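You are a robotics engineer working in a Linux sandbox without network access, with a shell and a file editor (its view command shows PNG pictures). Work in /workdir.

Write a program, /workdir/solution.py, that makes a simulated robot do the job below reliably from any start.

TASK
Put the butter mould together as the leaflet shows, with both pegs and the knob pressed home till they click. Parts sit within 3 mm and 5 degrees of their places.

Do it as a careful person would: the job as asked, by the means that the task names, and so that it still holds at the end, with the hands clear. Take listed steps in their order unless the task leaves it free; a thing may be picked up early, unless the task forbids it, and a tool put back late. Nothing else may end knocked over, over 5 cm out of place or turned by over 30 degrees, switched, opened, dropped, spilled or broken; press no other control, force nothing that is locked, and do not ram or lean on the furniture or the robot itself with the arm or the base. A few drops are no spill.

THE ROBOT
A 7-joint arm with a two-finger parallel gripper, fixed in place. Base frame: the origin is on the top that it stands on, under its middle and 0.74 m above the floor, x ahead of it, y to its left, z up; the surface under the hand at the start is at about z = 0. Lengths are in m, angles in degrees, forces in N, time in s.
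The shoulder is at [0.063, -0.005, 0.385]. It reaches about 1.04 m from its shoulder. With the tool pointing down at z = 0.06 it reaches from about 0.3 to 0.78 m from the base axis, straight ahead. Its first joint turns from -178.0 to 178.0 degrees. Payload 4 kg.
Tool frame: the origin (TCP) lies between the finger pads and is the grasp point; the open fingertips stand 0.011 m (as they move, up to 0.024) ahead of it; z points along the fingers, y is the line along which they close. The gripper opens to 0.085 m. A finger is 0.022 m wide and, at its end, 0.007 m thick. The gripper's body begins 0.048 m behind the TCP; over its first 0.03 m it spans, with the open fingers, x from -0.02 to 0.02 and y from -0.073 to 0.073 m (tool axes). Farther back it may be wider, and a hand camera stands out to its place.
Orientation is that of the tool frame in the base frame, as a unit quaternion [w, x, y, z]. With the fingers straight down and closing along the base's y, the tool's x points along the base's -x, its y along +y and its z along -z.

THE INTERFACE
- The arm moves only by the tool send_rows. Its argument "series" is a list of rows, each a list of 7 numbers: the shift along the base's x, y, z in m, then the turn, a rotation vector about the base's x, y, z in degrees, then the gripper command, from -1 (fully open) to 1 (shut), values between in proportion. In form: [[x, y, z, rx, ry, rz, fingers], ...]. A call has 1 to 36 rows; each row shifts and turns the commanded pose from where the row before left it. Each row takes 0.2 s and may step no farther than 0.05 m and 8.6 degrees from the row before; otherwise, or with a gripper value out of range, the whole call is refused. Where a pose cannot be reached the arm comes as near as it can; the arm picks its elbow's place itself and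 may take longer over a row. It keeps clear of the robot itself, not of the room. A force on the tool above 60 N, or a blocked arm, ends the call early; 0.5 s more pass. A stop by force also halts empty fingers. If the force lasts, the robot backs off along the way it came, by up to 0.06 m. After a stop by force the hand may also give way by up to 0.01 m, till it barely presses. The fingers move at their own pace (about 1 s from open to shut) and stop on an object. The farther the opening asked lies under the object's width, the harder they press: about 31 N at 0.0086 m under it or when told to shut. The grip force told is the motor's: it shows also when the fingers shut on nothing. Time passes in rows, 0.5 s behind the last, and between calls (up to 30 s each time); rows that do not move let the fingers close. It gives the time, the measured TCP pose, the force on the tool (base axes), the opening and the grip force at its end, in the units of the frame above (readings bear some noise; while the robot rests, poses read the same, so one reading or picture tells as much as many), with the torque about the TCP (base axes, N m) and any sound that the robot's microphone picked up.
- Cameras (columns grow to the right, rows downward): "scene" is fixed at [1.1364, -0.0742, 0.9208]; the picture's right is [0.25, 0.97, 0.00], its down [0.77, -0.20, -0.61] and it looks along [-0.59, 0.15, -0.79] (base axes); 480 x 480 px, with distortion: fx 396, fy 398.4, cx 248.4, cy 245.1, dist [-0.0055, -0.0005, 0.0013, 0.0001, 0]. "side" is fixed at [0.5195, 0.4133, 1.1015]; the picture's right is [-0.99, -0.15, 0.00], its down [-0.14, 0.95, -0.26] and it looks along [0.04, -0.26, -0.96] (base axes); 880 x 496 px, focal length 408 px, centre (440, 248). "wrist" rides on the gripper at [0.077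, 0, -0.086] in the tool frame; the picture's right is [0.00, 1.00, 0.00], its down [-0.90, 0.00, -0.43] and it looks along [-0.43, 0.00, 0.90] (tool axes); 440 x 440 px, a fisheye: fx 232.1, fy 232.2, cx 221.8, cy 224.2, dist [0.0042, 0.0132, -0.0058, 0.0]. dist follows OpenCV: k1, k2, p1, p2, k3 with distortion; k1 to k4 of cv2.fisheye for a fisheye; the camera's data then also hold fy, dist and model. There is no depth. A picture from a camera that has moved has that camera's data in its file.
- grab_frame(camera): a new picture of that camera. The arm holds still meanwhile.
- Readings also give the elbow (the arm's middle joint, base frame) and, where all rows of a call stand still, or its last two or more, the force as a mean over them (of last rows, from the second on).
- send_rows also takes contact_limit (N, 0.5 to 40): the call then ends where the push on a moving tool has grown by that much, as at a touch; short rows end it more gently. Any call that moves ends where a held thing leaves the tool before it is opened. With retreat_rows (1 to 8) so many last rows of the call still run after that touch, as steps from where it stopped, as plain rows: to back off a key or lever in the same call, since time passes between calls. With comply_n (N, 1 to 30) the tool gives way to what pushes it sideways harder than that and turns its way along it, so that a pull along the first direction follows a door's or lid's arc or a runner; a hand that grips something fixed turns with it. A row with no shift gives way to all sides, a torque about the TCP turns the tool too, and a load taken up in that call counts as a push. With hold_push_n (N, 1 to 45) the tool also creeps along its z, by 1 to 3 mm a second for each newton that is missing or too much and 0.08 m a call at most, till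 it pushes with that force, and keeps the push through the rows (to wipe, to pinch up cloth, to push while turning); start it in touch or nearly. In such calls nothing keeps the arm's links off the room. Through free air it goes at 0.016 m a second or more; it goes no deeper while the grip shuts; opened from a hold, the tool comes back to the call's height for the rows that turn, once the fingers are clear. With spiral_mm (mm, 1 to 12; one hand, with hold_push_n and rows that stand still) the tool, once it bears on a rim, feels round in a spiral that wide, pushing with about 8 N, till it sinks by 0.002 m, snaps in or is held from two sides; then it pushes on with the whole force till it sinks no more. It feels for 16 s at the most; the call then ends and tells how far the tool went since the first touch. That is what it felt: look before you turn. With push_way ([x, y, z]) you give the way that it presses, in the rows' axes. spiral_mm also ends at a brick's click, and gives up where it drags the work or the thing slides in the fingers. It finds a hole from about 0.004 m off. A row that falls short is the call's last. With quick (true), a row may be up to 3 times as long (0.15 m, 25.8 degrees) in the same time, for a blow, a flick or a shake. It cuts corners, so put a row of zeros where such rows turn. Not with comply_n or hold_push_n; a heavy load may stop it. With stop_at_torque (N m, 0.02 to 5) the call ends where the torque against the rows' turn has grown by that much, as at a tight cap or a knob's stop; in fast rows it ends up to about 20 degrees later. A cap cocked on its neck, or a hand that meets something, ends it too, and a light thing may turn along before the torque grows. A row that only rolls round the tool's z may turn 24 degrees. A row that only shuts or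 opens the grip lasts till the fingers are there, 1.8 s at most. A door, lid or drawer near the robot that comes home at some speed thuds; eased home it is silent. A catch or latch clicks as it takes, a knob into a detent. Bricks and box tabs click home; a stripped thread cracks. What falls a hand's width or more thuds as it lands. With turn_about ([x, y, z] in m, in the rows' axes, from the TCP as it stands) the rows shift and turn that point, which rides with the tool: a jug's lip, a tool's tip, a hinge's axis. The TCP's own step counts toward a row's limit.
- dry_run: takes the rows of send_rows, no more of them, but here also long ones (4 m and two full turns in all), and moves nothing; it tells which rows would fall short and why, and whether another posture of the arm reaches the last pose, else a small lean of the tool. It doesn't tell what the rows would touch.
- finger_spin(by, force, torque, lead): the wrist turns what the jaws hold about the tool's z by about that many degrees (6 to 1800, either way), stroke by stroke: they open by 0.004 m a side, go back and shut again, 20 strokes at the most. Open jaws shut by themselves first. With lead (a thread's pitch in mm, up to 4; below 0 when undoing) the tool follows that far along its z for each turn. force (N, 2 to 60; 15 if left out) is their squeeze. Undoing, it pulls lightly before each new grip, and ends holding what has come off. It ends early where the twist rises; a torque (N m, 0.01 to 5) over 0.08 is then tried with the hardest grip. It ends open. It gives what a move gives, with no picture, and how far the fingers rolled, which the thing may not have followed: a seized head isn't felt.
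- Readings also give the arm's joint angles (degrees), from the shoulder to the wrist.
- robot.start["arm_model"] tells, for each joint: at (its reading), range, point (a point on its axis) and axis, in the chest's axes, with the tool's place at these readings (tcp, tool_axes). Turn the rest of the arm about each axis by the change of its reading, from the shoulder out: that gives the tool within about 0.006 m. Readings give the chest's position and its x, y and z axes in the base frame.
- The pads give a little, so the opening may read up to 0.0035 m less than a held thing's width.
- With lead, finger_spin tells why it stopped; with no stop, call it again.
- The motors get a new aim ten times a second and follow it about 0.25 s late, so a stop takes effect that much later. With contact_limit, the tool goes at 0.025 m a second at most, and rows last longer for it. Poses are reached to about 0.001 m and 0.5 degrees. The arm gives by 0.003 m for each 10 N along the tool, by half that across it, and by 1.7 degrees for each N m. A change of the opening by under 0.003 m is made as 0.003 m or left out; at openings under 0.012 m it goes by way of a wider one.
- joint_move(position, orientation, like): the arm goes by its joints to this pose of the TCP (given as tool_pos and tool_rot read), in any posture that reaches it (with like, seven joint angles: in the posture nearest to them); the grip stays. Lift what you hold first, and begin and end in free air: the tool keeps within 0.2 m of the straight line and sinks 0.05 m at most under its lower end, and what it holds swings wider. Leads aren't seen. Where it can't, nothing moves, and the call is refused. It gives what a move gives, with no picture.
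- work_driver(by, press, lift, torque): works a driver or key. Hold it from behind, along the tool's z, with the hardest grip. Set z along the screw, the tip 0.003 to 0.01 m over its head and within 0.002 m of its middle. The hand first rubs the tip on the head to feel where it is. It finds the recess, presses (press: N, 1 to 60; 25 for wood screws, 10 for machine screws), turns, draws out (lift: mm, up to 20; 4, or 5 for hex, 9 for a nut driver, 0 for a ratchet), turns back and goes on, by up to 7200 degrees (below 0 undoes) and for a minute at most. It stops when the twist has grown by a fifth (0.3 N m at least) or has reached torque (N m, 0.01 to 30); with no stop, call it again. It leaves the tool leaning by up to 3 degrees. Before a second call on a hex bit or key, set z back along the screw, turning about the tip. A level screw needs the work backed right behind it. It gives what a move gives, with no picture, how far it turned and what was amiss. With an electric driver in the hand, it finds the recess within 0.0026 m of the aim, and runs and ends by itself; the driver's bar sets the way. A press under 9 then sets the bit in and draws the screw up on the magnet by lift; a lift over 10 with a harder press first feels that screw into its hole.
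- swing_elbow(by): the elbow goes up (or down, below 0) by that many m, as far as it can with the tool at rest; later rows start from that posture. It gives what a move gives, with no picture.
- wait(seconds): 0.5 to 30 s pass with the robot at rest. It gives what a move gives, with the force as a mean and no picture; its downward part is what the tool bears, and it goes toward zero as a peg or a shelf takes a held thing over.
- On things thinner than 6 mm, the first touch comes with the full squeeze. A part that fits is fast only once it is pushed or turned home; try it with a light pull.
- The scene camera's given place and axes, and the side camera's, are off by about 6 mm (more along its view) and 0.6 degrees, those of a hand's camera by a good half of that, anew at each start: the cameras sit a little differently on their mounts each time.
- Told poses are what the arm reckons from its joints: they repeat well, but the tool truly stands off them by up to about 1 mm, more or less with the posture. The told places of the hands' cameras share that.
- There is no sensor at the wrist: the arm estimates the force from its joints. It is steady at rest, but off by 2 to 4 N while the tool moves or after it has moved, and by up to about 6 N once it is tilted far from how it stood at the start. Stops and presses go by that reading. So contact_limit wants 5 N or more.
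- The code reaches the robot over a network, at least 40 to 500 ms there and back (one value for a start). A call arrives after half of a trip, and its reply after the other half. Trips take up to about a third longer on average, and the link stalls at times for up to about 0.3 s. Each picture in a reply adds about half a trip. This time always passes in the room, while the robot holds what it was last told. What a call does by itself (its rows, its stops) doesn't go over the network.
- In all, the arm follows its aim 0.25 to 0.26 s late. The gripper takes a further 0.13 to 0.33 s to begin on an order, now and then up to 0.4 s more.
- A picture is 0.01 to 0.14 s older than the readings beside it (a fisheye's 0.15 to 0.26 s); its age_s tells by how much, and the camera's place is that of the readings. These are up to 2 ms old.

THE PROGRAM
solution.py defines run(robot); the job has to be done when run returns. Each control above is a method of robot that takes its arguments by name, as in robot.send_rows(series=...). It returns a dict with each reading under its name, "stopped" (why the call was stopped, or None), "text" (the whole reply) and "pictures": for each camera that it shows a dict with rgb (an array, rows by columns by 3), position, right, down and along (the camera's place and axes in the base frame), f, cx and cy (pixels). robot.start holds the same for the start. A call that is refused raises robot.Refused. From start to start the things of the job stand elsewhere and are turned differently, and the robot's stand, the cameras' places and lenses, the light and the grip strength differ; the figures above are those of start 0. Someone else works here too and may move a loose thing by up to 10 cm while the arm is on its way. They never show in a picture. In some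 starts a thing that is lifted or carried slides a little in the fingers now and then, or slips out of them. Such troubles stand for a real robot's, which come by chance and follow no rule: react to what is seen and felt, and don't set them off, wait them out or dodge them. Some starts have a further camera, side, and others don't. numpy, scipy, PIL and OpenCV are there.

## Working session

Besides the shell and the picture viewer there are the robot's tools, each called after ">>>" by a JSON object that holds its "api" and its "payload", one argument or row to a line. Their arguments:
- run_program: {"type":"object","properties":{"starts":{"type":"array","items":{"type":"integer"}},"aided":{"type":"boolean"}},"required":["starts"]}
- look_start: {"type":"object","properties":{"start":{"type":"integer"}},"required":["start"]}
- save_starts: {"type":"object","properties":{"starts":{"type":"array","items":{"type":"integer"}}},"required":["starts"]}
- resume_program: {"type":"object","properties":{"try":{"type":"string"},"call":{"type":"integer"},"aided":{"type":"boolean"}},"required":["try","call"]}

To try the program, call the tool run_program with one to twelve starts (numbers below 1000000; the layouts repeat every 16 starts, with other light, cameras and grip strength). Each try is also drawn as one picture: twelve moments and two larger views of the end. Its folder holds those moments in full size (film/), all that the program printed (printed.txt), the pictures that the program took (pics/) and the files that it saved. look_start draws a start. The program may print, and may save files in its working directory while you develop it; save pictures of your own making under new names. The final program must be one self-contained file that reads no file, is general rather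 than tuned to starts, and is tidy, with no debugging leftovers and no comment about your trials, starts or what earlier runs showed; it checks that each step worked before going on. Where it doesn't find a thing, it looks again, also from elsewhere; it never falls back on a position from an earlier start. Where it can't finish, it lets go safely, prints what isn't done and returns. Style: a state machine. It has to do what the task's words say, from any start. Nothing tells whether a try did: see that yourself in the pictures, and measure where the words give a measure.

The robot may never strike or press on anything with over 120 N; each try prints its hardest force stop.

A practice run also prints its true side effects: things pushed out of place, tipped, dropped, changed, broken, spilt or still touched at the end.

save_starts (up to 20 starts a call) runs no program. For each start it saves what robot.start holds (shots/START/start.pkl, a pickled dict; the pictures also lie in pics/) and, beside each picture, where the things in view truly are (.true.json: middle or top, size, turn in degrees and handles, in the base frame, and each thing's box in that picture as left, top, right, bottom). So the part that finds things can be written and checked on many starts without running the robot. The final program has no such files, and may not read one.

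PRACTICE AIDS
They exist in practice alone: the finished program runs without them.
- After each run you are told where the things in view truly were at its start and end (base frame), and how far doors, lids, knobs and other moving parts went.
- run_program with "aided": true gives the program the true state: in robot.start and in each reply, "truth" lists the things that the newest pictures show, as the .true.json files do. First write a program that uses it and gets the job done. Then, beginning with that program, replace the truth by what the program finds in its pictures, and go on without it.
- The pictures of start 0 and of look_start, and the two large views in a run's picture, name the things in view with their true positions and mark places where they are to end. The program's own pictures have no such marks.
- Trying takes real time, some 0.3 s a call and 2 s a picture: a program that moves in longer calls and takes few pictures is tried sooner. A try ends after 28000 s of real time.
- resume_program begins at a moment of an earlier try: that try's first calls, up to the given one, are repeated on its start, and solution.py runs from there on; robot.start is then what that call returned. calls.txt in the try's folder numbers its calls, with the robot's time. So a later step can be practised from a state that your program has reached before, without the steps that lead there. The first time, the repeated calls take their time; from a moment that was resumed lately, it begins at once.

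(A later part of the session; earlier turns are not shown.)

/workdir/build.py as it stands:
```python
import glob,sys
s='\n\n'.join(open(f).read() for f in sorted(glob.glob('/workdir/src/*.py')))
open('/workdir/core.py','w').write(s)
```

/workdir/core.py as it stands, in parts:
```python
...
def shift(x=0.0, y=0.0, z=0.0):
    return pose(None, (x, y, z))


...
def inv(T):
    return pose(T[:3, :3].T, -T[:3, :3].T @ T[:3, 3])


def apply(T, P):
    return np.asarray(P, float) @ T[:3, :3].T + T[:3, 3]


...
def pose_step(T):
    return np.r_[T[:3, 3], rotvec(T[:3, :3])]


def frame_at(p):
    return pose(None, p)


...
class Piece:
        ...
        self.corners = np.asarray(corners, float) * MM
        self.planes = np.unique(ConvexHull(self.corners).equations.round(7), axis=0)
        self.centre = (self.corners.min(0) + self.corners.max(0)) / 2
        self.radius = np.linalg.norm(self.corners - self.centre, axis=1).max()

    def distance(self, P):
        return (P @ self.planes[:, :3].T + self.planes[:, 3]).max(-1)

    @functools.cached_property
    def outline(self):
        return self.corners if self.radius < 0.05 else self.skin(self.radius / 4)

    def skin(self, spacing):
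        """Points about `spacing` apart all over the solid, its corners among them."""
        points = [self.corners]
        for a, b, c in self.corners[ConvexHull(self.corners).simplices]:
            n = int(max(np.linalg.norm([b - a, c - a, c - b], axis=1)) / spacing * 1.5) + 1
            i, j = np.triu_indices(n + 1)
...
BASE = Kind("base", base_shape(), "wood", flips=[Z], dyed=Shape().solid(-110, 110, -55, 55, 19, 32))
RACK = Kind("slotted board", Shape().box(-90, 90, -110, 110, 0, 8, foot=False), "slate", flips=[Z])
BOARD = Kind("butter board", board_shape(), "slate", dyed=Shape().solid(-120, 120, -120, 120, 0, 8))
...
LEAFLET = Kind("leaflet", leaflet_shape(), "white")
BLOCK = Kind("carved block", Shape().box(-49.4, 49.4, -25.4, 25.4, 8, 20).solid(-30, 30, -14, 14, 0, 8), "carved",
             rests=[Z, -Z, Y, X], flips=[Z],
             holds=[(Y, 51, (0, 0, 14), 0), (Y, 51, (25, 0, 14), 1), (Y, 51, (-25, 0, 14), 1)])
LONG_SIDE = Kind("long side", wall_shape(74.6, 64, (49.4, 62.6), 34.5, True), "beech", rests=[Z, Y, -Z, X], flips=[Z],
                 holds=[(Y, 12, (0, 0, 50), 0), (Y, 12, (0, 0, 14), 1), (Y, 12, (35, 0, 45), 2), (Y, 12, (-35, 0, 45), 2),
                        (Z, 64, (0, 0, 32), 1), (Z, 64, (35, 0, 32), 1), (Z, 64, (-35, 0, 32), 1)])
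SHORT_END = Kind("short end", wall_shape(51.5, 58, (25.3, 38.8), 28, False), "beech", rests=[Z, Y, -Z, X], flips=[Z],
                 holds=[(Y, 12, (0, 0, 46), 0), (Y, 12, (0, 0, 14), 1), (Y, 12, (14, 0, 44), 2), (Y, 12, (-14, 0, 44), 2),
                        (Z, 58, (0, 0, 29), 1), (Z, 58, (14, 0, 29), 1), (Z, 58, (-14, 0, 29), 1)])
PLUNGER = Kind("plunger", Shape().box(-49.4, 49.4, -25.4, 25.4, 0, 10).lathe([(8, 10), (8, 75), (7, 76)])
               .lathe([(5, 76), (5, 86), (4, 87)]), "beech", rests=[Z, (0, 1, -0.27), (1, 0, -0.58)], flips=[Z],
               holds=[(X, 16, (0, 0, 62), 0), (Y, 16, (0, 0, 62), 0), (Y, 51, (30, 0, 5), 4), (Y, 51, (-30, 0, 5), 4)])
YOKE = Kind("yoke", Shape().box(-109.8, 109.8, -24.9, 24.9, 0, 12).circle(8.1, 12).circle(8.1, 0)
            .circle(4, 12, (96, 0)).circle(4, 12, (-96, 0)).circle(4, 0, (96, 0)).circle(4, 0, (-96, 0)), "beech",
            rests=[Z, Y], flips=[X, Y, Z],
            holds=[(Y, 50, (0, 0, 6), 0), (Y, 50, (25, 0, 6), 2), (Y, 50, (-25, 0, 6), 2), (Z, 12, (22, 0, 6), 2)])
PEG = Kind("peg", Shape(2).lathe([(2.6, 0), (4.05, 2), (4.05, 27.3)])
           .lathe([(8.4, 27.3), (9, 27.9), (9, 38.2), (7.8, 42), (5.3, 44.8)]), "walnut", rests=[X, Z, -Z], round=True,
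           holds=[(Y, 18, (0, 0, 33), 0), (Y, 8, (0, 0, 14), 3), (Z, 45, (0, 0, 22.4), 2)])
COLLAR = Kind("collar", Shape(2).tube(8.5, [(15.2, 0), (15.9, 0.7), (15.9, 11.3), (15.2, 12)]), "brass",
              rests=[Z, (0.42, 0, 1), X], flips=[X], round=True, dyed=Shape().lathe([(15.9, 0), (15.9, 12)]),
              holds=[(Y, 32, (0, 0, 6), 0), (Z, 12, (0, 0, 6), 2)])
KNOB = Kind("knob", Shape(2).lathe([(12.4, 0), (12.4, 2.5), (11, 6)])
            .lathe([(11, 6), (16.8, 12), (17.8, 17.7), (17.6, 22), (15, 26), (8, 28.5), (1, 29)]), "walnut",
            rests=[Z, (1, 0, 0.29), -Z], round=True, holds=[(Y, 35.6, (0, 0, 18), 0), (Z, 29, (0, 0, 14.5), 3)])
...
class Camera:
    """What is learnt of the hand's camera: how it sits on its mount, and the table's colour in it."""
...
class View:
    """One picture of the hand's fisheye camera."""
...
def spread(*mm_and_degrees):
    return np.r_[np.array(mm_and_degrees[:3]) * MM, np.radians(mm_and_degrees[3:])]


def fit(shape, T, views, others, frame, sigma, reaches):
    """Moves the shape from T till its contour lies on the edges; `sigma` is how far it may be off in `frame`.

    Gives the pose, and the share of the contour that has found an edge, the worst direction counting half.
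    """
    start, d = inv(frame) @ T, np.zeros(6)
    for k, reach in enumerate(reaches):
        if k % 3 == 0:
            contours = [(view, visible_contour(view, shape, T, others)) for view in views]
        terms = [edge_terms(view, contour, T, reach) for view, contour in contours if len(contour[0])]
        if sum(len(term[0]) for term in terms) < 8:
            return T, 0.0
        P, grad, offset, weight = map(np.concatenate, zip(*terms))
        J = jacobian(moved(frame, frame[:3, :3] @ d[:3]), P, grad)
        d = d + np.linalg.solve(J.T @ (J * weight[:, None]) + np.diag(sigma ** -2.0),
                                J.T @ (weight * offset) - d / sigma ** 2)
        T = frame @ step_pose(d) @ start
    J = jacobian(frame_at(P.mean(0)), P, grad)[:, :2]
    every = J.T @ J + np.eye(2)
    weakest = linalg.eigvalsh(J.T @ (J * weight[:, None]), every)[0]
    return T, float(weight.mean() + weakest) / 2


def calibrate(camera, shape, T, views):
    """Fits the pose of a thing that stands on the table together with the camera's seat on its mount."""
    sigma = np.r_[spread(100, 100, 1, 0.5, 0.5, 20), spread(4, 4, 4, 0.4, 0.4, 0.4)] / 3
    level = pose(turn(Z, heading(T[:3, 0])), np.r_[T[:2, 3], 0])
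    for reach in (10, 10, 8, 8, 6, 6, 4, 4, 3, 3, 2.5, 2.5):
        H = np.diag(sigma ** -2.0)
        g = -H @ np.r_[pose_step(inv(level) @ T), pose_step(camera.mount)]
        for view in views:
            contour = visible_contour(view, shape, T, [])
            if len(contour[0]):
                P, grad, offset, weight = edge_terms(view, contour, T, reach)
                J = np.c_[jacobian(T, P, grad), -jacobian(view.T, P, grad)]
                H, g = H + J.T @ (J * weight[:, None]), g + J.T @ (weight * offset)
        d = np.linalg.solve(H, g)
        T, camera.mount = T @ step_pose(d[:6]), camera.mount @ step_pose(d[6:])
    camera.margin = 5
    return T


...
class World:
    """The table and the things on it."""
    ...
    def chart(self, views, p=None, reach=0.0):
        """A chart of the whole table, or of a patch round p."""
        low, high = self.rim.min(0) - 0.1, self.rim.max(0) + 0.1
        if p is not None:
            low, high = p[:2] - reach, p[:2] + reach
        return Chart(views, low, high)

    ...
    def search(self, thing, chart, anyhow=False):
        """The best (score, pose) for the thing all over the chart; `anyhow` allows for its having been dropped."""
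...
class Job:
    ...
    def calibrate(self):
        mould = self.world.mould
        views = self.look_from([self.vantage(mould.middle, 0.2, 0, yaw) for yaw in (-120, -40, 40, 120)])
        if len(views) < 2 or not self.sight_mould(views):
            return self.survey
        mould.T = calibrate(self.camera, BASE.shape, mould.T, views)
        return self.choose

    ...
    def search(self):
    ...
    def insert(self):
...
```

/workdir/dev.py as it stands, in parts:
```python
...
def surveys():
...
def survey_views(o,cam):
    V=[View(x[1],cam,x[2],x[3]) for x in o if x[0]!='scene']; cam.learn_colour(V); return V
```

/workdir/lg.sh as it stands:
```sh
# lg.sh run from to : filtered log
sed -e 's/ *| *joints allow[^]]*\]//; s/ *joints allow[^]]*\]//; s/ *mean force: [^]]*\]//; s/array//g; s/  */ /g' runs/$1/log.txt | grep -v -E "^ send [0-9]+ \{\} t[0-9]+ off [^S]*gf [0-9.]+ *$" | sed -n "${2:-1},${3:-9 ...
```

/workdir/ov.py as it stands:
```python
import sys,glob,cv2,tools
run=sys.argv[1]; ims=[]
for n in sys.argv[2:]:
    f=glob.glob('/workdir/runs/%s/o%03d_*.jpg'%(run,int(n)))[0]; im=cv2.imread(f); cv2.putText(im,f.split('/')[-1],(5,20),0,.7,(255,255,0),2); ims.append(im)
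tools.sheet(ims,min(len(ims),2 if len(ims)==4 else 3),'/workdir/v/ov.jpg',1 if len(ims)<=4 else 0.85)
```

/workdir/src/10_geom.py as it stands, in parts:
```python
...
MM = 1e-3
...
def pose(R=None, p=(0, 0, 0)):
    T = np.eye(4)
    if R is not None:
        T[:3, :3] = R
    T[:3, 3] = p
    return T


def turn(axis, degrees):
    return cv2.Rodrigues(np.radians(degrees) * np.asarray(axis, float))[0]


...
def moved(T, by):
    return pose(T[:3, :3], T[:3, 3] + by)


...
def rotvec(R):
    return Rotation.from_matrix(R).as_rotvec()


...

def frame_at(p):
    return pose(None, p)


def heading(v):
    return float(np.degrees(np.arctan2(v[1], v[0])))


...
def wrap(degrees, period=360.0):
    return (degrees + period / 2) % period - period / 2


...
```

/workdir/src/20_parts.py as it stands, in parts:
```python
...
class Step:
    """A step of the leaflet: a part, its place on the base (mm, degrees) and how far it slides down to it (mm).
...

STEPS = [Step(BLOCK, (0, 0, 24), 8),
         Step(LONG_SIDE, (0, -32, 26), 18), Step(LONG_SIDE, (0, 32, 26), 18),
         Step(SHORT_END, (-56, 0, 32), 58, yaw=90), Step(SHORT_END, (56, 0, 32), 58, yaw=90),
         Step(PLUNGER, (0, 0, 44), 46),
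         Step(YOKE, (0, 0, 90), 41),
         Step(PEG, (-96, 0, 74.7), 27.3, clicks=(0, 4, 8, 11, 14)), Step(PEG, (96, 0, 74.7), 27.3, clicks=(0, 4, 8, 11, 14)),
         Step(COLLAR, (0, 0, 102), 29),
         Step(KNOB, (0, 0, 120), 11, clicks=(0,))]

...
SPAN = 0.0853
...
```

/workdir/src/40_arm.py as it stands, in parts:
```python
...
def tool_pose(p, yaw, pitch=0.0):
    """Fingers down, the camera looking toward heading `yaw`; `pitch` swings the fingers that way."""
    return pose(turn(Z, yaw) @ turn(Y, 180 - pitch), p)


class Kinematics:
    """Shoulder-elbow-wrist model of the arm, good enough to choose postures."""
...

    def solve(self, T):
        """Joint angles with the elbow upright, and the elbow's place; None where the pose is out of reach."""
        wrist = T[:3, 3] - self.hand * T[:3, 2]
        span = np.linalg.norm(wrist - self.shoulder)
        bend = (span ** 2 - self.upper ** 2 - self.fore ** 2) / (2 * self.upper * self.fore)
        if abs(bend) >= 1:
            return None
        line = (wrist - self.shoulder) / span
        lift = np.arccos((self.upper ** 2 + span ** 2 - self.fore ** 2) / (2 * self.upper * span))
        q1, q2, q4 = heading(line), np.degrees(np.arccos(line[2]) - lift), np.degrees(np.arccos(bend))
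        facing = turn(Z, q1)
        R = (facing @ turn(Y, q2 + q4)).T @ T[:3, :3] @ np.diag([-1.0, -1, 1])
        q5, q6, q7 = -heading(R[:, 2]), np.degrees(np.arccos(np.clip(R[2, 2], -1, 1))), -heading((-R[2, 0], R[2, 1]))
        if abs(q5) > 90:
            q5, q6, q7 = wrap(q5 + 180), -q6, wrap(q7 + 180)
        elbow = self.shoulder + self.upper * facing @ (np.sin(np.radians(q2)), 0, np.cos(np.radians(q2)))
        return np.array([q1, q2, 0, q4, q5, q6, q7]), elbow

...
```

View /workdir/v/ov.jpg

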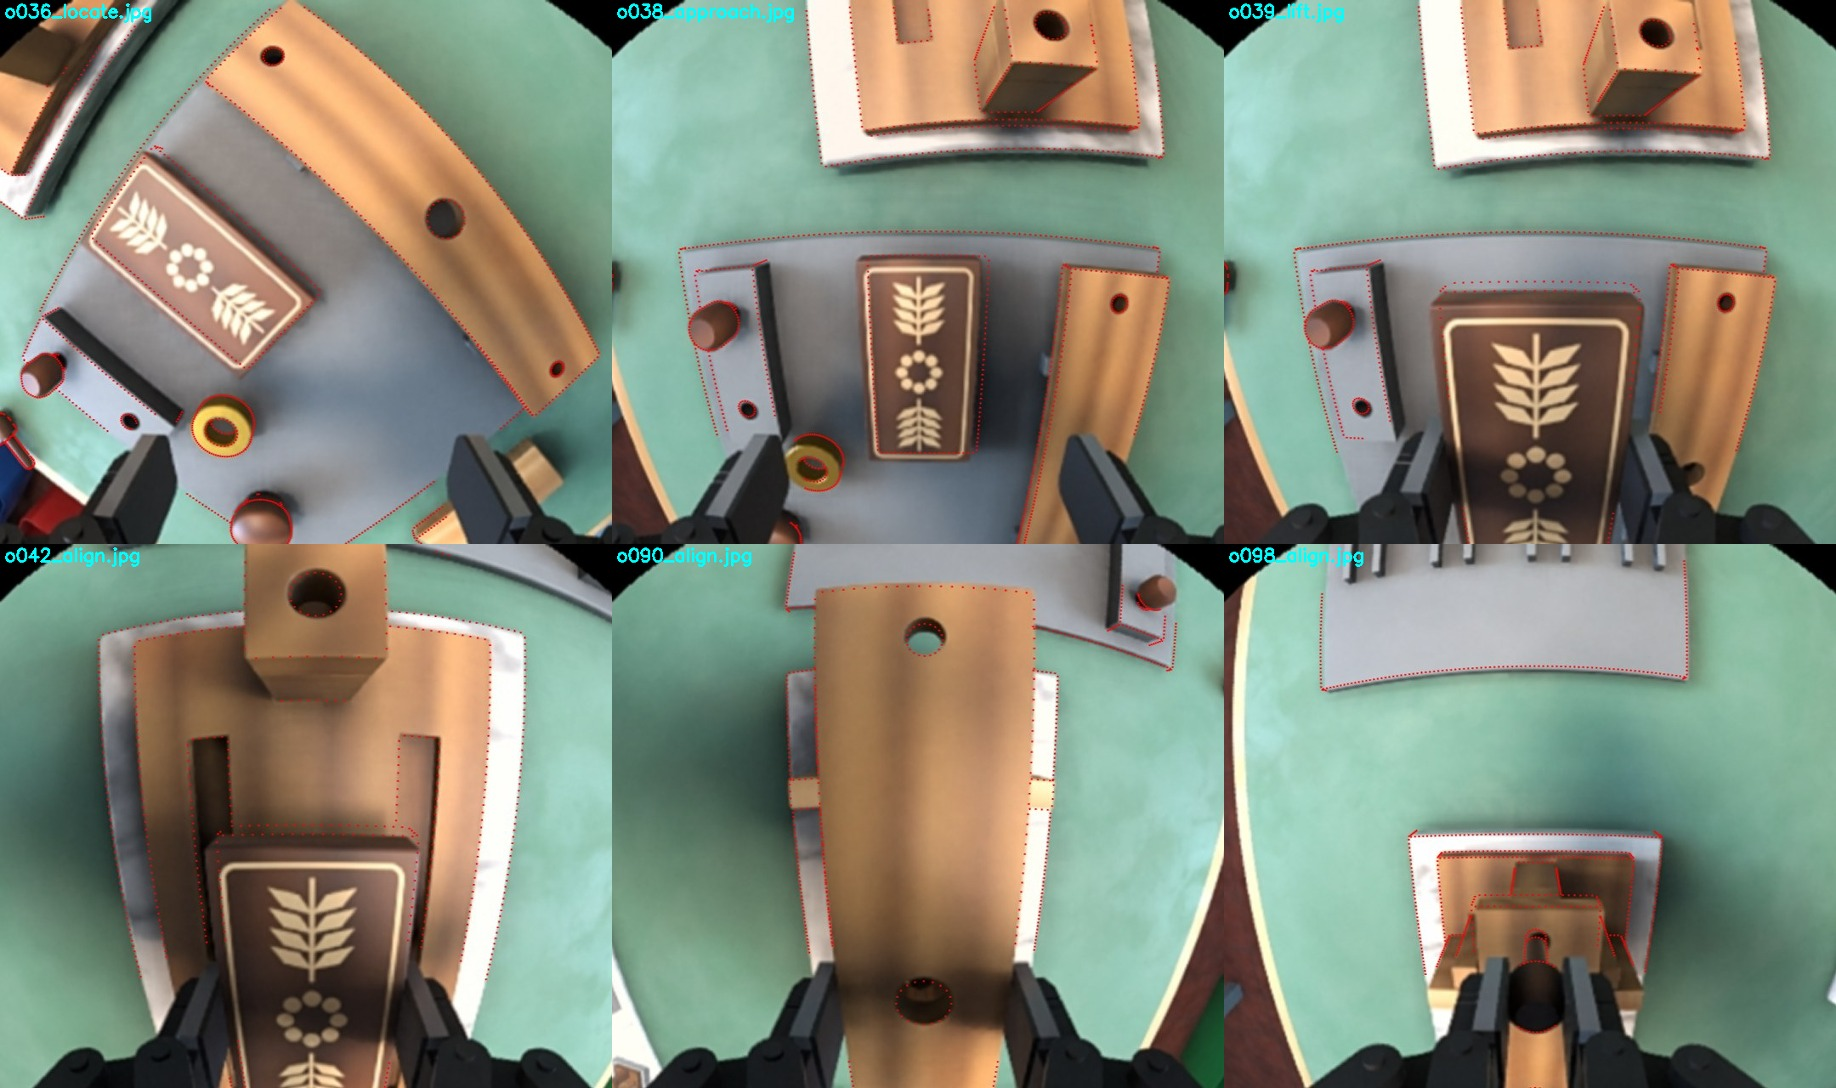

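```bash
cd /workdir; sh lg.sh 013_start11 262 500 600 | grep -v -E "^(plan_grip|lift|release|check|approach|grasp| mould True| cpu)" | sed -e 's/STOP stopped in row [0-9]*: \([^;|]*\)[^|]*|[^|]*/STOP \1/' | cut -c1-250 | awk 'NR<22 || (NR>62 && NR<66) || NR>96' | head -90; python ov.py 013_start11 96 99 102 110 175 177
```

```text
 part False [ 0.07 -0.06 0.01 0.02 0.01 0. ] vs plan [-0.66 -0.42 -0.12 0.07 -0.02 -0.02]
insert peg robot t909 pic 111
 send 13 {'contact_limit': 8} t913 off [-0.15 -0.45 14.28 -0.13 0.22 0.11] F [-1.3 -0.3 0.4] w17.7 gf 37.0 STOP the force on the tool changed by as much as was asked
 send 4 {'hold_push_n': 10, 'push_way': [0, 0, -1], 'spiral_mm': 3} t930 off [-0.9 1.1 -2.6 -0.24 -0.64 -1.09] F [ 0.7 -2.5 8. ] w17.7 gf 36.9 | the tool went since the first touch: [-0.0009, 0.0007, -0.0028]
 send 7 {'contact_limit': 10} t932 off [-1.2 2.1 1.48 0.47 -0.05 1.09] F [-2.8 0.3 9.9] w17.7 gf 36.5
 height 9.5
press peg robot t938 pic 111
 send 33 {'contact_limit': 40} t950 off [ 4.49 5.26 16.84 0.93 -0.46 0.19] F [-5.2 4.4 27.5] w0.0 gf 28.8
choose peg robot t954 pic 111
locate peg robot t954 pic 111
 track peg 1.45 (([510.6 , 421.14, 9.47]), ([-1.15, -1.41, 0.85]), 'tilt 90.8 yaw 112.9')
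 plan 13.2 direct True w 0.018000000000000002 open 0.028000000000000004 tilt 46 tcp [-18.67 0. 43.18]
 send 16 {'contact_limit': 8} t985 off [ 0.44 0.14 -0.46 0.32 -0.24 -0.07] F [-1.3 0.4 -1.6] w28.5 gf 0.1
 part True [-0.03 0.47 0.02 -0.09 0.01 0.26] vs plan [-0.03 0.47 0.02 -0.09 0.01 0.26]
carry peg robot t990 pic 115
align peg robot t996 pic 115
 part False [0. 0. 0. 0. 0. 0.] vs plan [-0.03 0.47 0.02 -0.09 0.01 0.26]
 part False [ 0.01 -0.07 0. 0.02 0. -0.06] vs plan [-0.02 0.4 0.02 -0.07 0.01 0.2 ]
 part False [ 0.01 -0.04 0. 0.01 0. -0.04] vs plan [-0.01 0.35 0.02 -0.06 0.02 0.16]
insert peg robot t1000 pic 118
 send 10 {'contact_limit': 8} t1003 off [ 1.22 0.16 14.45 0.1 -0.04 0.38] F [-1.7 -0.6 -1. ] w17.7 gf 37.4 STOP the force on the tool changed by as much as was asked
 part False [-0.02 0.03 -0. -0.01 -0. 0.02] vs plan [ 0.02 0.28 0.03 -0.04 0.02 0.11]
insert peg robot t1141 pic 133
 send 10 {'contact_limit': 8} t1145 off [-0.36 -0.11 2.98 -0.18 -0.2 0.17] F [-0.8 -0.7 4.9] w17.7 gf 36.8
 track peg 1.62 (([ 499.33, -108.99, 8.67]), ([ 0.15, -0.16, -0.07]), 'tilt 90.5 yaw 44.8')
 plan 24.8 direct False w 0.018000000000000002 open 0.028000000000000004 tilt 0 tcp [20.4 0. 33. ]
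 send 17 {'contact_limit': 8} t1402 off [-0.01 -0.26 0.72 0.08 -0.09 0.05] F [-2. -0.3 -1.2] w27.6 gf 0.1
 part True [ 0.11 -0.17 0.01 0.01 -0.01 -0.16] vs plan [ 0.11 -0.17 0.01 0.01 -0.01 -0.16]
lay_down peg robot t1408 pic 161
 send 18 {'contact_limit': 6} t1415 off [ 0.15 -0.21 3.28 -0. 0.01 0.08] F [-1.8 -0.4 3.8] w17.7 gf 37.1
locate peg robot t1421 pic 161
 track peg 1.58 (([ 500.25, -110.4 , 9.48]), ([ 0.11, -0.2 , 0.2 ]), 'tilt 90.9 yaw 44.8')
 plan 24.7 direct False w 0.018000000000000002 open 0.028000000000000004 tilt 1 tcp [20.4 0. 33. ]
locate peg robot t1446 pic 164
 track peg 1.58 (([ 499.72, -110.54, 8.71]), ([-0.2 , -0.17, -0.77]), 'tilt 89.6 yaw -135.2')
 plan 27.0 direct False w 0.045 open 0.055 tilt 0 tcp [-15.57 -8.99 22.4 ]
 send 17 {'contact_limit': 8} t1467 off [ 0.49 -0.14 0.71 -0.29 0.06 0.14] F [-2. 0.7 -0.3] w55.2 gf 0.2
 part True [ 0.6 -0.2 0.1 -0.02 0.03 0.32] vs plan [ 0.6 -0.2 0.1 -0.02 0.03 0.32]
lay_down peg robot t1473 pic 168
 send 18 {'contact_limit': 6} t1483 off [ 1.28 -0.44 3.72 0.28 0.2 0.47] F [-2.5 0.3 4.3] w44.7 gf 36.1
locate peg robot t1488 pic 168
 track peg 1.52 (([ 501.32, -109.78, 9.4 ]), ([ 0.11, 0.57, -0.32]), 'tilt 88.3 yaw 135.8')
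 plan 12.5 direct True w 0.018000000000000002 open 0.028000000000000004 tilt 43 tcp [18.67 0. 43.18]
locate peg robot t1507 pic 169
 track peg 1.47 (([ 501.64, -109.73, 9.76]), ([0.33, 0.05, 0.36]), 'tilt 88.7 yaw 135.7')
 plan 12.5 direct True w 0.018000000000000002 open 0.028000000000000004 tilt 44 tcp [-18.67 0. 43.18]
 send 16 {'contact_limit': 8} t1528 off [ 0.38 0.37 -0.69 0.16 -0.12 -0.09] F [-1.6 1.4 1. ] w27.9 gf 0.1
 part True [ 0.12 -0.43 0.04 0.05 0.03 -0.04] vs plan [ 0.12 -0.43 0.04 0.05 0.03 -0.04]
carry peg robot t1534 pic 173
align peg robot t1544 pic 173
 part False [0. 0. 0. 0. 0. 0.] vs plan [ 0.12 -0.43 0.04 0.05 0.03 -0.04]
 part False [ 0.02 0.02 0. -0.01 0. 0.02] vs plan [ 0.14 -0.4 0.04 0.04 0.03 -0.02]
 part False [ 0.02 0.03 0. -0.01 0. 0.02] vs plan [ 0.17 -0.38 0.04 0.04 0.04 0. ]
insert peg robot t1548 pic 176
 send 10 {'contact_limit': 8} t1552 off [ 0.19 1.01 3.38 -0.25 -0.17 -0.22] F [-0.8 -1.3 0.3] w18.0 gf 37.4 STOP the force on the tool changed by as much as was asked
 send 4 {'hold_push_n': 10, 'push_way': [0, 0, -1], 'spiral_mm': 3} t1561 off [-1.8 -2.3 -7.5 -1.23 -0.24 0.41] F [ 0.5 -1.6 -0.6] w17.7 gf 36.7 STOP it sank and bears again, or is held from two sides| stopped in row 4: it sank and bears again, or is
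 height 9.9
 send 10 {} t1564 off [ -3.1 -11.24 -10.84 -0.1 0.05 -0.11] F [-0.4 -0.8 -1.2] w27.6 gf 0.1 out of reach, approached as far as the arm can: row 8 (row 8: joint 6, 7 at its end (1 is at the shoulder); short by 0.008 m and 0.0 degrees)
press peg robot t1566 pic 176
 send 11 {} t1566 off [ 5.97 55.56 -11.82 -46.13 7.06 -0.27] F [-0.2 -0.8 -2.1] w84.9 gf 0.0 out of reach, approached as far as the arm can: row 1 (row 1: joint 6, 7 at its end (1 is at the shoulder); short by 0.012 m and 0.0 degrees)
press peg robot t1566 pic 176
 send 33 {'contact_limit': 40} t1581 off [ 2.17 0.86 17.38 -0.19 -0.31 0. ] F [-1.6 -1.5 2.5] w0.0 gf 26.9 STOP the force on the tool changed by as much as was asked| stopped in row 33: the force on the tool changed by as much as was asked; the comma
choose peg robot t1585 pic 176
locate collar robot t1585 pic 176
 send 21 {} t1587 off [ 26.2 -210.46 82.71 -0.03 0.38 -90.81] F [-1.8 -0.6 -0.9] w85.2 gf 0.1 out of reach, approached as far as the arm can: row 4 (row 4: joint 6, 7 at its end (1 is at the shoulder); short by 0.004 m and 2.0 degrees)
 track collar 1.54 (([346.83, 405.34, 11.13]), ([-1.35, 0.24, -2.87]), 'tilt 14.3 yaw 48.9')
 track knob 1.50 (([332.96, 469.04, 22.5 ]), ([-0.92, -0.54, -0.62]), 'tilt 0.0 yaw -96.9')
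locate collar robot t1596 pic 177
 track collar 1.38 (([348.72, 405.39, 14. ]), ([1.89, 0.05, 2.87]), 'tilt 0.0 yaw -0.0')
 track knob 1.38 (([333.26, 468.68, 22.5 ]), ([ 0.3 , -0.37, 0. ]), 'tilt 0.0 yaw -0.0')
 plan 4.6 direct True w 0.032 open 0.042 tilt 0 tcp [ 0. 0. -15.56]
 send 17 {'contact_limit': 8} t1628 off [ 0.01 0.32 -0.56 0.03 0.23 -0.25] F [-2.4 -1. -0.3] w41.7 gf 0.0
 part True [ 0.1 -0.36 -0.02 0.02 -0.06 0. ] vs plan [ 0.1 -0.36 -0.02 0.02 -0.06 0. ]
carry collar robot t1634 pic 181
 send 29 {} t1640 off [-11.36 50.56 -0.76 -0.12 -0.03 -23.74] F [-0.9 -1.2 0. ] w30.9 gf 36.5 out of reach, approached as far as the arm can: row 23 (row 23: joint 6, 7 at its end (1 is at the shoulder); short by 0.004 m and 2.0 degrees)
recover collar robot t1640 pic 181
carry collar robot t1640 pic 181
 send 8 {} t1641 off [-11.26 50.56 0.14 -0.03 -0.09 -23.74] F [-1.1 -0.5 0.1] w30.9 gf 36.5 out of reach, approached as far as the arm can: row 2 (row 2: joint 6, 7 at its end (1 is at the shoulder); short by 0.01 m and 5.0 degrees)
recover collar robot t1641 pic 181
carry collar robot t1641 pic 181
 send 8 {} t1642 off [-11.26 50.56 0.04 -0.03 -0.09 -23.66] F [-1.1 -0.4 0.1] w30.9 gf 36.3 out of reach, approached as far as the arm can: row 2 (row 2: joint 6, 7 at its end (1 is at the shoulder); short by 0.01 m and 5.0 degrees)
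recover collar robot t1642 pic 181
carry collar robot t1642 pic 181
 send 8 {} t1643 off [-11.26 50.56 0.04 -0.03 -0.09 -23.66] F [-1.1 -0.5 0.1] w30.9 gf 36.2 out of reach, approached as far as the arm can: row 2 (row 2: joint 6, 7 at its end (1 is at the shoulder); short by 0.01 m and 5.0 degrees)
recover collar robot t1643 pic 181
carry collar robot t1643 pic 181
 send 8 {} t1644 off [-11.26 50.56 0.04 -0.03 -0.09 -23.66] F [-1.1 -0.4 0.1] w30.9 gf 36.8 out of reach, approached as far as the arm can: row 2 (row 2: joint 6, 7 at its end (1 is at the shoulder); short by 0.01 m and 5.0 degrees)
recover collar robot t1644 pic 181
carry collar robot t1644 pic 181
 send 8 {} t1645 off [-11.26 50.56 0.04 -0.03 -0.09 -23.66] F [-1. -0.5 0.1] w30.9 gf 37.0 out of reach, approached as far as the arm can: row 2 (row 2: joint 6, 7 at its end (1 is at the shoulder); short by 0.01 m and 5.0 degrees)
```

View /workdir/v/ov.jpg

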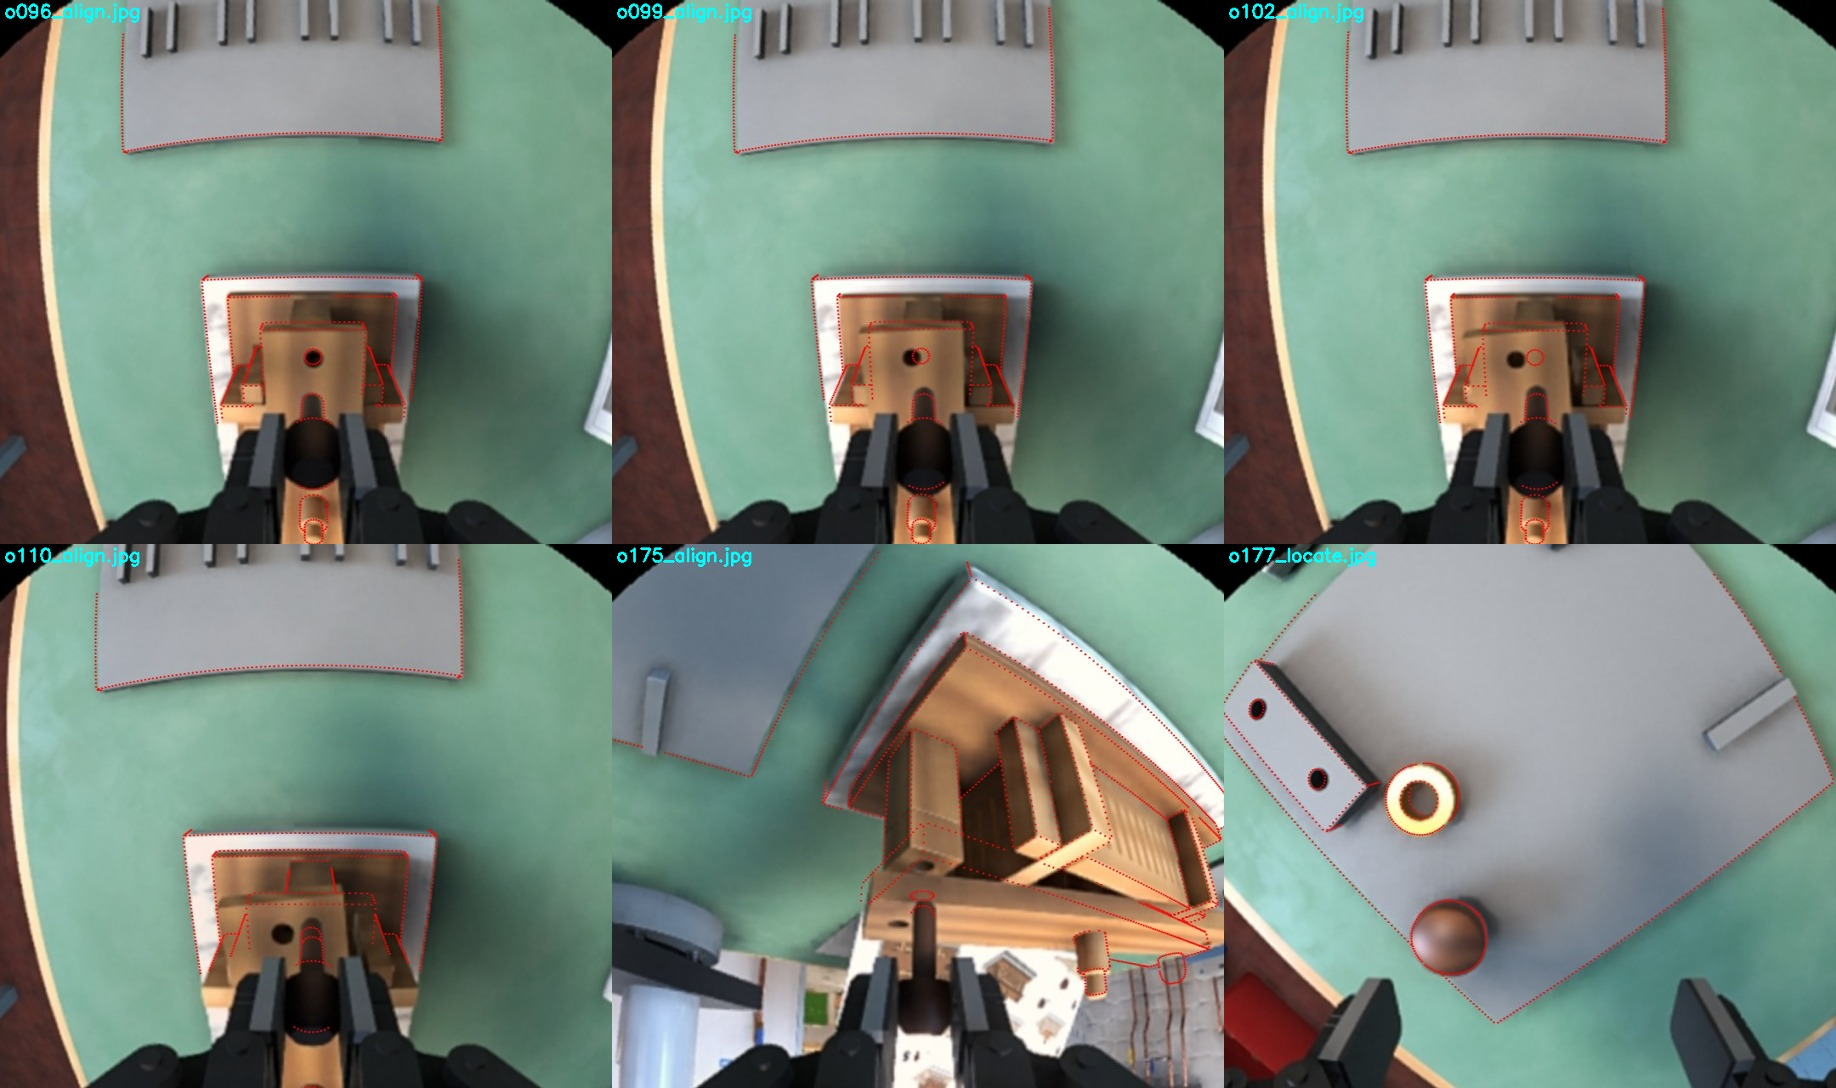

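```bash
cd /workdir; python - <<'E'
p='/workdir/src/30_vision.py'; s=open(p).read()
s=s.replace('''    @functools.cached_property
    def colours(self):''','''    def uncarved(self):
        """The same view without thin bright lines, such as those of a carving."""
        view = copy.copy(self)
        view.image = cv2.morphologyEx(self.image, cv2.MORPH_OPEN, cv2.getStructuringElement(cv2.MORPH_ELLIPSE, (9, 9)))
        return view

    @functools.cached_property
    def colours(self):''')
s=s.replace('''    start, d = inv(frame) @ T, np.zeros(6)
''','''    start, d = inv(frame) @ T, np.zeros(6)
    views = [view.uncarved() for view in views] if shape is BLOCK.shape else views
''')
s=s.replace('''sigma = np.r_[spread(100, 100, 1, 0.5, 0.5, 20), spread(4, 4, 4, 0.4, 0.4, 0.4)] / 3''','''sigma = np.r_[spread(30, 30, ZS, 0.05, 0.05, 7), spread(3, 3, 3, 0.3, 0.3, 0.3) * MS]''')
s=s.replace("def calibrate(","ZS, MS = 0.1, 0.5\ndef calibrate(")
open(p,'w').write(s)
E
python build.py; cat >> dev.py <<'E'
KINDS={k.name:k for k in (BASE,LONG_SIDE,SHORT_END,BLOCK,PLUNGER,YOKE,COLLAR,PEG,KNOB,LEAFLET,RACK,BOARD)}
def load(run): return pickle.load(open('/workdir/runs/%s/log.pkl'%run,'rb'))
def view_of(e,cam=None):
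    if cam is None:
        cam=Camera(); cam.mount=e['mount']; cam.table=e['table']; cam.margin=5
    T=e['told']
    return View(dict(rgb=e['image'],right=T[:3,0],down=T[:3,1],along=T[:3,2],position=T[:3,3],f=e['focal'][0],fy=e['focal'][1],cx=e['centre'][0],cy=e['centre'][1],dist=e['dist']),cam,e['tool'],e['opening'])
def dd(T):
    d=pose_step(T); return np.r_[d[:3]*1e3,np.degrees(d[3:])]
def mould_of(e): return [T for n,T in e['things'] if n in('base','mould')][0]
np.set_printoptions(precision=2,suppress=True,linewidth=200)
E
cat > t9.py <<'E'
from dev import *
import core
L=load('013_start11'); T0=mould_of(L[33])
for zs,ms in ((0.1,0.5),(0.1,2),(2,2)):
  core.ZS,core.MS=zs,ms; print(zs,ms)
  for name,idx in (('s1',range(0,7)),('c1',range(7,11)),('s1c1',range(0,11)),('s2c2',range(11,22)),('s3c3',range(22,33)),('all',range(33))):
    cam=Camera(); cam.margin=8; cam.mount=shift(0,.003,.004); V=[view_of(L[i],cam) for i in idx]
    T=calibrate(cam,BASE.shape,T0,V)
    sup=[fit(BASE.shape,T,[v],[],frame_at(T[:3,3]),spread(2,2,.3,.05,.05,1),(3,3,2.5,2.5)) for v in V]
    print('  ',name,dd(cam.mount),T[:3,3]*1e3,'rms',np.std([dd(inv(T)@U) for U,s in sup if s>.3],0)[[0,1,2,5]],'sup %.2f'%np.mean([s for U,s in sup]))
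E
python t9.py; cat > t10.py <<'E'
from dev import *
S=surveys()
for k in range(16):
    Ts,edges,mount=pickle.load(open('v/world%d.pkl'%k,'rb'))
    W=World(); W.edges=edges; W.rim=np.array([[0,0],[1,1.]])
    for th,T in zip([W.leaflet,W.mould]+W.boards+W.loose,Ts): th.T=T
    cam=Camera(); cam.mount=mount; V=survey_views(S[k][1],cam); b=W.loose[6]
    t=[t for t in S[k][2] if t['name']=='carved block'][0]
    s,T=W.search(b,W.chart(V,b.middle,.09)); print(k,'%.2f'%s,(apply(T,BLOCK.middle)-t['centre'])*1e3,end='; ')
E
python t10.py
```

```text
0.1 0.5
   s1 [ 0.4   3.08  4.18 -0.09 -0.16 -0.09] [483.51 149.25   0.01] rms [0.17 0.12 0.09 0.07] sup 0.73
   c1 [-0.43  4.49  5.12 -0.06 -0.12 -0.06] [481.83 148.94   0.01] rms [0.18 0.09 0.11 0.03] sup 0.78
   s1c1 [-0.44  4.46  5.32 -0.06 -0.08 -0.13] [481.89 148.97   0.01] rms [0.46 0.29 0.13 0.06] sup 0.74
   s2c2 [-0.71  4.31  5.08 -0.1  -0.04 -0.13] [481.92 149.01   0.01] rms [0.69 0.42 0.18 0.07] sup 0.74
   s3c3 [-0.52  4.55  5.37 -0.03 -0.07 -0.1 ] [481.83 149.     0.01] rms [0.5  0.3  0.15 0.09] sup 0.75
   all [-0.56  4.43  5.25 -0.06 -0.06 -0.12] [481.88 149.01   0.  ] rms [0.54 0.35 0.16 0.07] sup 0.74
0.1 2
   s1 [ 0.1   3.66  4.48 -0.03 -0.14 -0.13] [483.13 149.42   0.  ] rms [0.12 0.12 0.09 0.06] sup 0.73
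   c1 [-0.43  4.56  5.17 -0.04 -0.08 -0.17] [481.83 148.93  -0.  ] rms [0.18 0.09 0.11 0.03] sup 0.78
   s1c1 [-0.44  4.47  5.34 -0.06 -0.08 -0.13] [481.89 148.98  -0.  ] rms [0.45 0.29 0.13 0.06] sup 0.74
   s2c2 [-0.7   4.31  5.1  -0.1  -0.04 -0.13] [481.92 149.02  -0.  ] rms [0.68 0.42 0.18 0.07] sup 0.74
   s3c3 [-0.51  4.56  5.39 -0.02 -0.07 -0.1 ] [481.83 149.01   0.  ] rms [0.49 0.29 0.15 0.09] sup 0.75
   all [-0.56  4.43  5.27 -0.06 -0.06 -0.12] [481.88 149.01  -0.01] rms [0.53 0.35 0.16 0.07] sup 0.74
2 2
   s1 [ 0.1   3.8   4.18 -0.04 -0.14 -0.13] [483.13 149.42   0.33] rms [0.12 0.12 0.08 0.06] sup 0.73
   c1 [-0.43  4.19  5.94 -0.04 -0.08 -0.17] [481.84 148.93  -0.86] rms [0.18 0.09 0.11 0.03] sup 0.78
   s1c1 [-0.44  3.82  6.68 -0.06 -0.08 -0.13] [481.89 148.97  -1.49] rms [0.45 0.29 0.13 0.06] sup 0.74
   s2c2 [-0.7   3.79  6.19 -0.1  -0.04 -0.13] [481.93 149.02  -1.21] rms [0.68 0.41 0.18 0.07] sup 0.74
   s3c3 [-0.51  4.62  5.27 -0.02 -0.07 -0.1 ] [481.83 149.01   0.13] rms [0.49 0.29 0.15 0.09] sup 0.75
   all [-0.56  3.03  8.22 -0.06 -0.06 -0.12] [481.88 149.01  -3.28] rms [0.53 0.35 0.16 0.07] sup 0.74
0 1.43 [ 1.41  0.71 -0.27]; 1 1.35 [-1.64  0.51  0.19]; 2 1.39 [ 1.14 -1.54 -0.95]; 3 1.15 [-1.29  0.5   2.02]; 4 1.42 [ 0.01 -0.4  -0.86]; 5 1.40 [-0.8   1.27 -0.62]; 6 1.42 [-0.43  1.74  0.04]; 7 1.40 [-3.19  0.64 -0.23]; 8 1.43 [-2.17 -0.71 -5.13]; 9 1.34 [-3.42  2.23  1.15]; 10 1.36 [-2.77  0.74 -0.07]; 11 1.29 [ 0.15  0.2  -4.02]; 12 1.46 [-0.29  1.12 -2.08]; 13 1.42 [-0.46 -0.15 -2.93]; 14 1.24 [-3.38 -0.78 -4.16]; 15 1.46 [ 0.33 -1.33 -0.59]; 
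```

```bash
cd /workdir; python - <<'E'
p='/workdir/src/30_vision.py'; s=open(p).read()
s=s.replace("spread(30, 30, ZS, 0.05, 0.05, 7), spread(3, 3, 3, 0.3, 0.3, 0.3) * MS]","spread(30, 30, 0.1, 0.05, 0.05, 7), spread(2, 2, 2, 0.2, 0.2, 0.2)]").replace("ZS, MS = 0.1, 0.5\n","")
open(p,'w').write(s)
p='/workdir/src/20_parts.py'; s=open(p).read()
s=s.replace("Step(BLOCK, (0, 0, 24), 8)","Step(BLOCK, (0, 0, 26), 6)").replace("Step(PLUNGER, (0, 0, 44), 46)","Step(PLUNGER, (0, 0, 46), 44)").replace("(0, 0, 90), 41","(0, 0, 90), 43").replace("(0, 0, 102), 29","(0, 0, 102), 31").replace("(0, 0, 120), 11","(0, 0, 122), 11")
open(p,'w').write(s)
p='/workdir/src/10_geom.py'; s=open(p).read()
s=s.replace('''def frame_at(p):''','''def between(A, B, share):
    """The pose that lies this share of the way from A to B."""
    R = Rotation.from_rotvec(share * rotvec(B[:3, :3] @ A[:3, :3].T)).as_matrix()
    return pose(R @ A[:3, :3], A[:3, 3] + share * (B[:3, 3] - A[:3, 3]))


def apart(A, B):
    """The distance and the angle between two poses."""
    return np.linalg.norm(A[:3, 3] - B[:3, 3]), np.degrees(np.linalg.norm(rotvec(A[:3, :3] @ B[:3, :3].T)))


def frame_at(p):''')
open(p,'w').write(s)

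p='/workdir/src/40_arm.py'; s=open(p).read()
a=s.index('    def solve(self')
s=s[:a]+'''    def forward(self, q):
        upper = turn(Z, q[0]) @ turn(Y, q[1]) @ turn(Z, -q[2])
        fore = upper @ turn(Y, q[3])
        hand = fore @ turn(Z, -q[4]) @ turn(Y, q[5]) @ turn(Z, 180 - q[6])
        return pose(hand, self.shoulder + self.upper * upper[:, 2] + self.fore * fore[:, 2] + self.hand * hand[:, 2])

    def solve(self, T):
        """Joint angles with the elbow upright and the forearm twisted least; None where the pose is out of reach."""
        line = T[:3, 3] - self.hand * T[:3, 2] - self.shoulder
        span = np.linalg.norm(line)
        bend = (span ** 2 - self.upper ** 2 - self.fore ** 2) / (2 * self.upper * self.fore)
        if abs(bend) >= 1:
            return None
        lift = np.arccos((self.upper ** 2 + span ** 2 - self.fore ** 2) / (2 * self.upper * span))
        q1, q2, q4 = heading(line), np.degrees(np.arccos(line[2] / span) - lift), np.degrees(np.arccos(bend))
        R = (turn(Z, q1) @ turn(Y, q2 + q4)).T @ T[:3, :3]
        q5, q6, q7 = -heading(R[:, 2]), np.degrees(np.arccos(np.clip(R[2, 2], -1, 1))), -heading((R[2, 0], -R[2, 1]))
        if abs(q5) > 90:
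            q5, q6, q7 = wrap(q5 + 180), -q6, wrap(q7 + 180)
        return np.array([q1, q2, 0, q4, q5, q6, q7])

    def strain(self, T):
        """How near the joints come to their limits at this tool pose; inf where it is not to be reached."""
        q = self.solve(T)
        if q is None:
            return np.inf
        room = np.minimum(q - self.range[:, 0], self.range[:, 1] - q)
        slack = np.r_[room - (70, 5, 10, 3, 25, 8, 15), q[3] - 22, 160 - abs(q[6] + q[4] * np.cos(np.radians(q[5])))]
        easy = np.array([15, 15, 15, 6, 40, 15, 25, 25, 25])
        sideways = (q[4] * min(1.0, abs(q[5]) / 12) / 65) ** 4
        return (np.clip(1 - slack / easy, 0, 1) ** 2).sum() + sideways if slack.min() > 0 else np.inf

    def outward(self, radius, azimuth, height):
        """The pose with the fingers down and the camera looking away from the robot."""
        return tool_pose(np.r_[self.shoulder[:2] + radius * turn(Z, azimuth)[:2, 0], height], azimuth + 180)


class Arm:
    """Moves the robot and keeps track of the pose that it aims at."""

    def __init__(self, robot):
        self.robot = robot
        self.kinematics = Kinematics(robot.start)
        self.reading = robot.start
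        self.aim = self.measured
        self.grip = -1.0
        self.clicked = False

    @property
    def measured(self):
        w, x, y, z = self.reading["tool_rot"]
        return pose(Rotation.from_quat([x, y, z, w]).as_matrix(), self.reading["tool_pos"])

    @property
    def width(self):
        return self.reading["gripper_width"]

    @property
    def joints(self):
        return np.array(self.reading["joint angles"], float)

    def arrived(self, T):
        distance, degrees = apart(T, self.measured)
        return not self.reading["stopped"] and distance < 3 * MM and degrees < 2.5

    def send(self, series, **options):
        self.reading = self.robot.send_rows(series=[[*map(float, row), self.grip] for row in series], **options)
        self.clicked |= "click" in self.reading["text"].lower()

    def follow(self, poses, **options):
        """Runs through the poses, one to a row, and comes to rest; tells whether the last was reached."""
        poses = poses + poses[-1:]
        for first in range(0, len(poses), 36):
            series = []
            for T in poses[first:first + 36]:
                series.append(np.r_[T[:3, 3] - self.aim[:3, 3], np.degrees(rotvec(T[:3, :3] @ self.aim[:3, :3].T))])
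                self.aim = T
            self.send(series, **options)
            if not self.arrived(self.aim):
                self.aim = self.measured
                return False
        self.aim = between(self.aim, self.measured, 0.5)
        return True

    def line(self, T, pace=0.02, **options):
        distance, degrees = apart(self.aim, T)
        n = int(max(distance / pace, degrees / 5)) + 1
        return self.follow([between(self.aim, T, k / n) for k in range(1, n + 1)], **options)

    def rise(self, by, pace=0.01, **options):
        return self.line(moved(self.aim, by * Z), pace, **options)

    def push_down(self, force, **options):
        self.send([np.zeros(6)] * 4, hold_push_n=force, push_way=[0, 0, -1], **options)
        self.aim = self.measured

    def swing(self, T, like):
        """Goes to T by the joints, into the posture nearest to the one given."""
        x, y, z, w = map(float, Rotation.from_matrix(T[:3, :3]).as_quat())
        try:
            self.reading = self.robot.joint_move(position=T[:3, 3].tolist(), orientation=[w, x, y, z], like=like.tolist())
        except self.robot.Refused:
            return False
        there = self.arrived(T)
        self.aim = between(T, self.measured, 0.5 if there else 1.0)
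        return there

    def jaws(self, opening):
        self.grip = float(np.clip(1 - 2 * opening / SPAN, -1, 1))
        self.send([np.zeros(6)])
'''
s=s.replace('''looking away from the robot."""
        return tool_pose(np.r_[self.shoulder[:2] + radius * turn(Z, azimuth)[:2, 0], height], azimuth + 180)''','''looking away from the robot."""
        return tool_pose(np.r_[self.shoulder[:2] + radius * turn(Z, azimuth)[:2, 0], height], azimuth + 180)''')
open(p,'w').write(s)
E
python build.py; python - <<'E'
import sys; sys.path.insert(0,'/workdir')
from dev import *
S=surveys(); K=Kinematics(S[0][0])
print(K.forward(np.array(S[0][0]['joint angles'])),S[0][0]['tool_pos'])
for yaw,pitch,p in ((180,0,(.5,0,.1)),(100,0,(.5,0,.1)),(90,45,(.35,0,.03))):
    T=tool_pose(p,yaw,pitch); print(K.solve(T).round(0),apart(K.forward(K.solve(T)),T),K.strain(T))
print(K.solve(K.outward(.5,20,.3)), K.outward(.5,0,.3), S[0][1][2][2], S[0][1][2][1]['position'])
E
```

```text
[[-1.   -0.    0.    0.46]
 [-0.    1.   -0.   -0.05]
 [-0.   -0.   -1.    0.35]
 [ 0.    0.    0.    1.  ]] [0.4659, -0.0518, 0.3449]
[ -0.  44.   0. 108.  -0.  28.  -0.] (np.float64(1.7772239894833365e-16), np.float64(2.0928106307415475e-14)) 6.3140480778290375e-127
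[ -0.  44.   0. 108.  -0.  28. -80.] (np.float64(1.0680889407041454e-16), np.float64(1.34086924692897e-14)) 2.6404035833097126e-63
[-37.  65.   0. 118. -56.  43.   4.] (np.float64(1.5202354861220294e-16), np.float64(3.1602616877455893e-14)) 0.5396703873613031
[20.   30.96  0.   84.65  0.   64.38  0.  ] [[ 1.   -0.   -0.    0.56]
 [-0.   -1.    0.    0.  ]
 [-0.    0.   -1.    0.3 ]
 [ 0.    0.    0.    1.  ]] [[ 0.97  0.26 -0.    0.49]
 [ 0.26 -0.97 -0.    0.12]
 [-0.    0.   -1.    0.33]
 [ 0.    0.    0.    1.  ]] [0.57 0.14 0.42]
```

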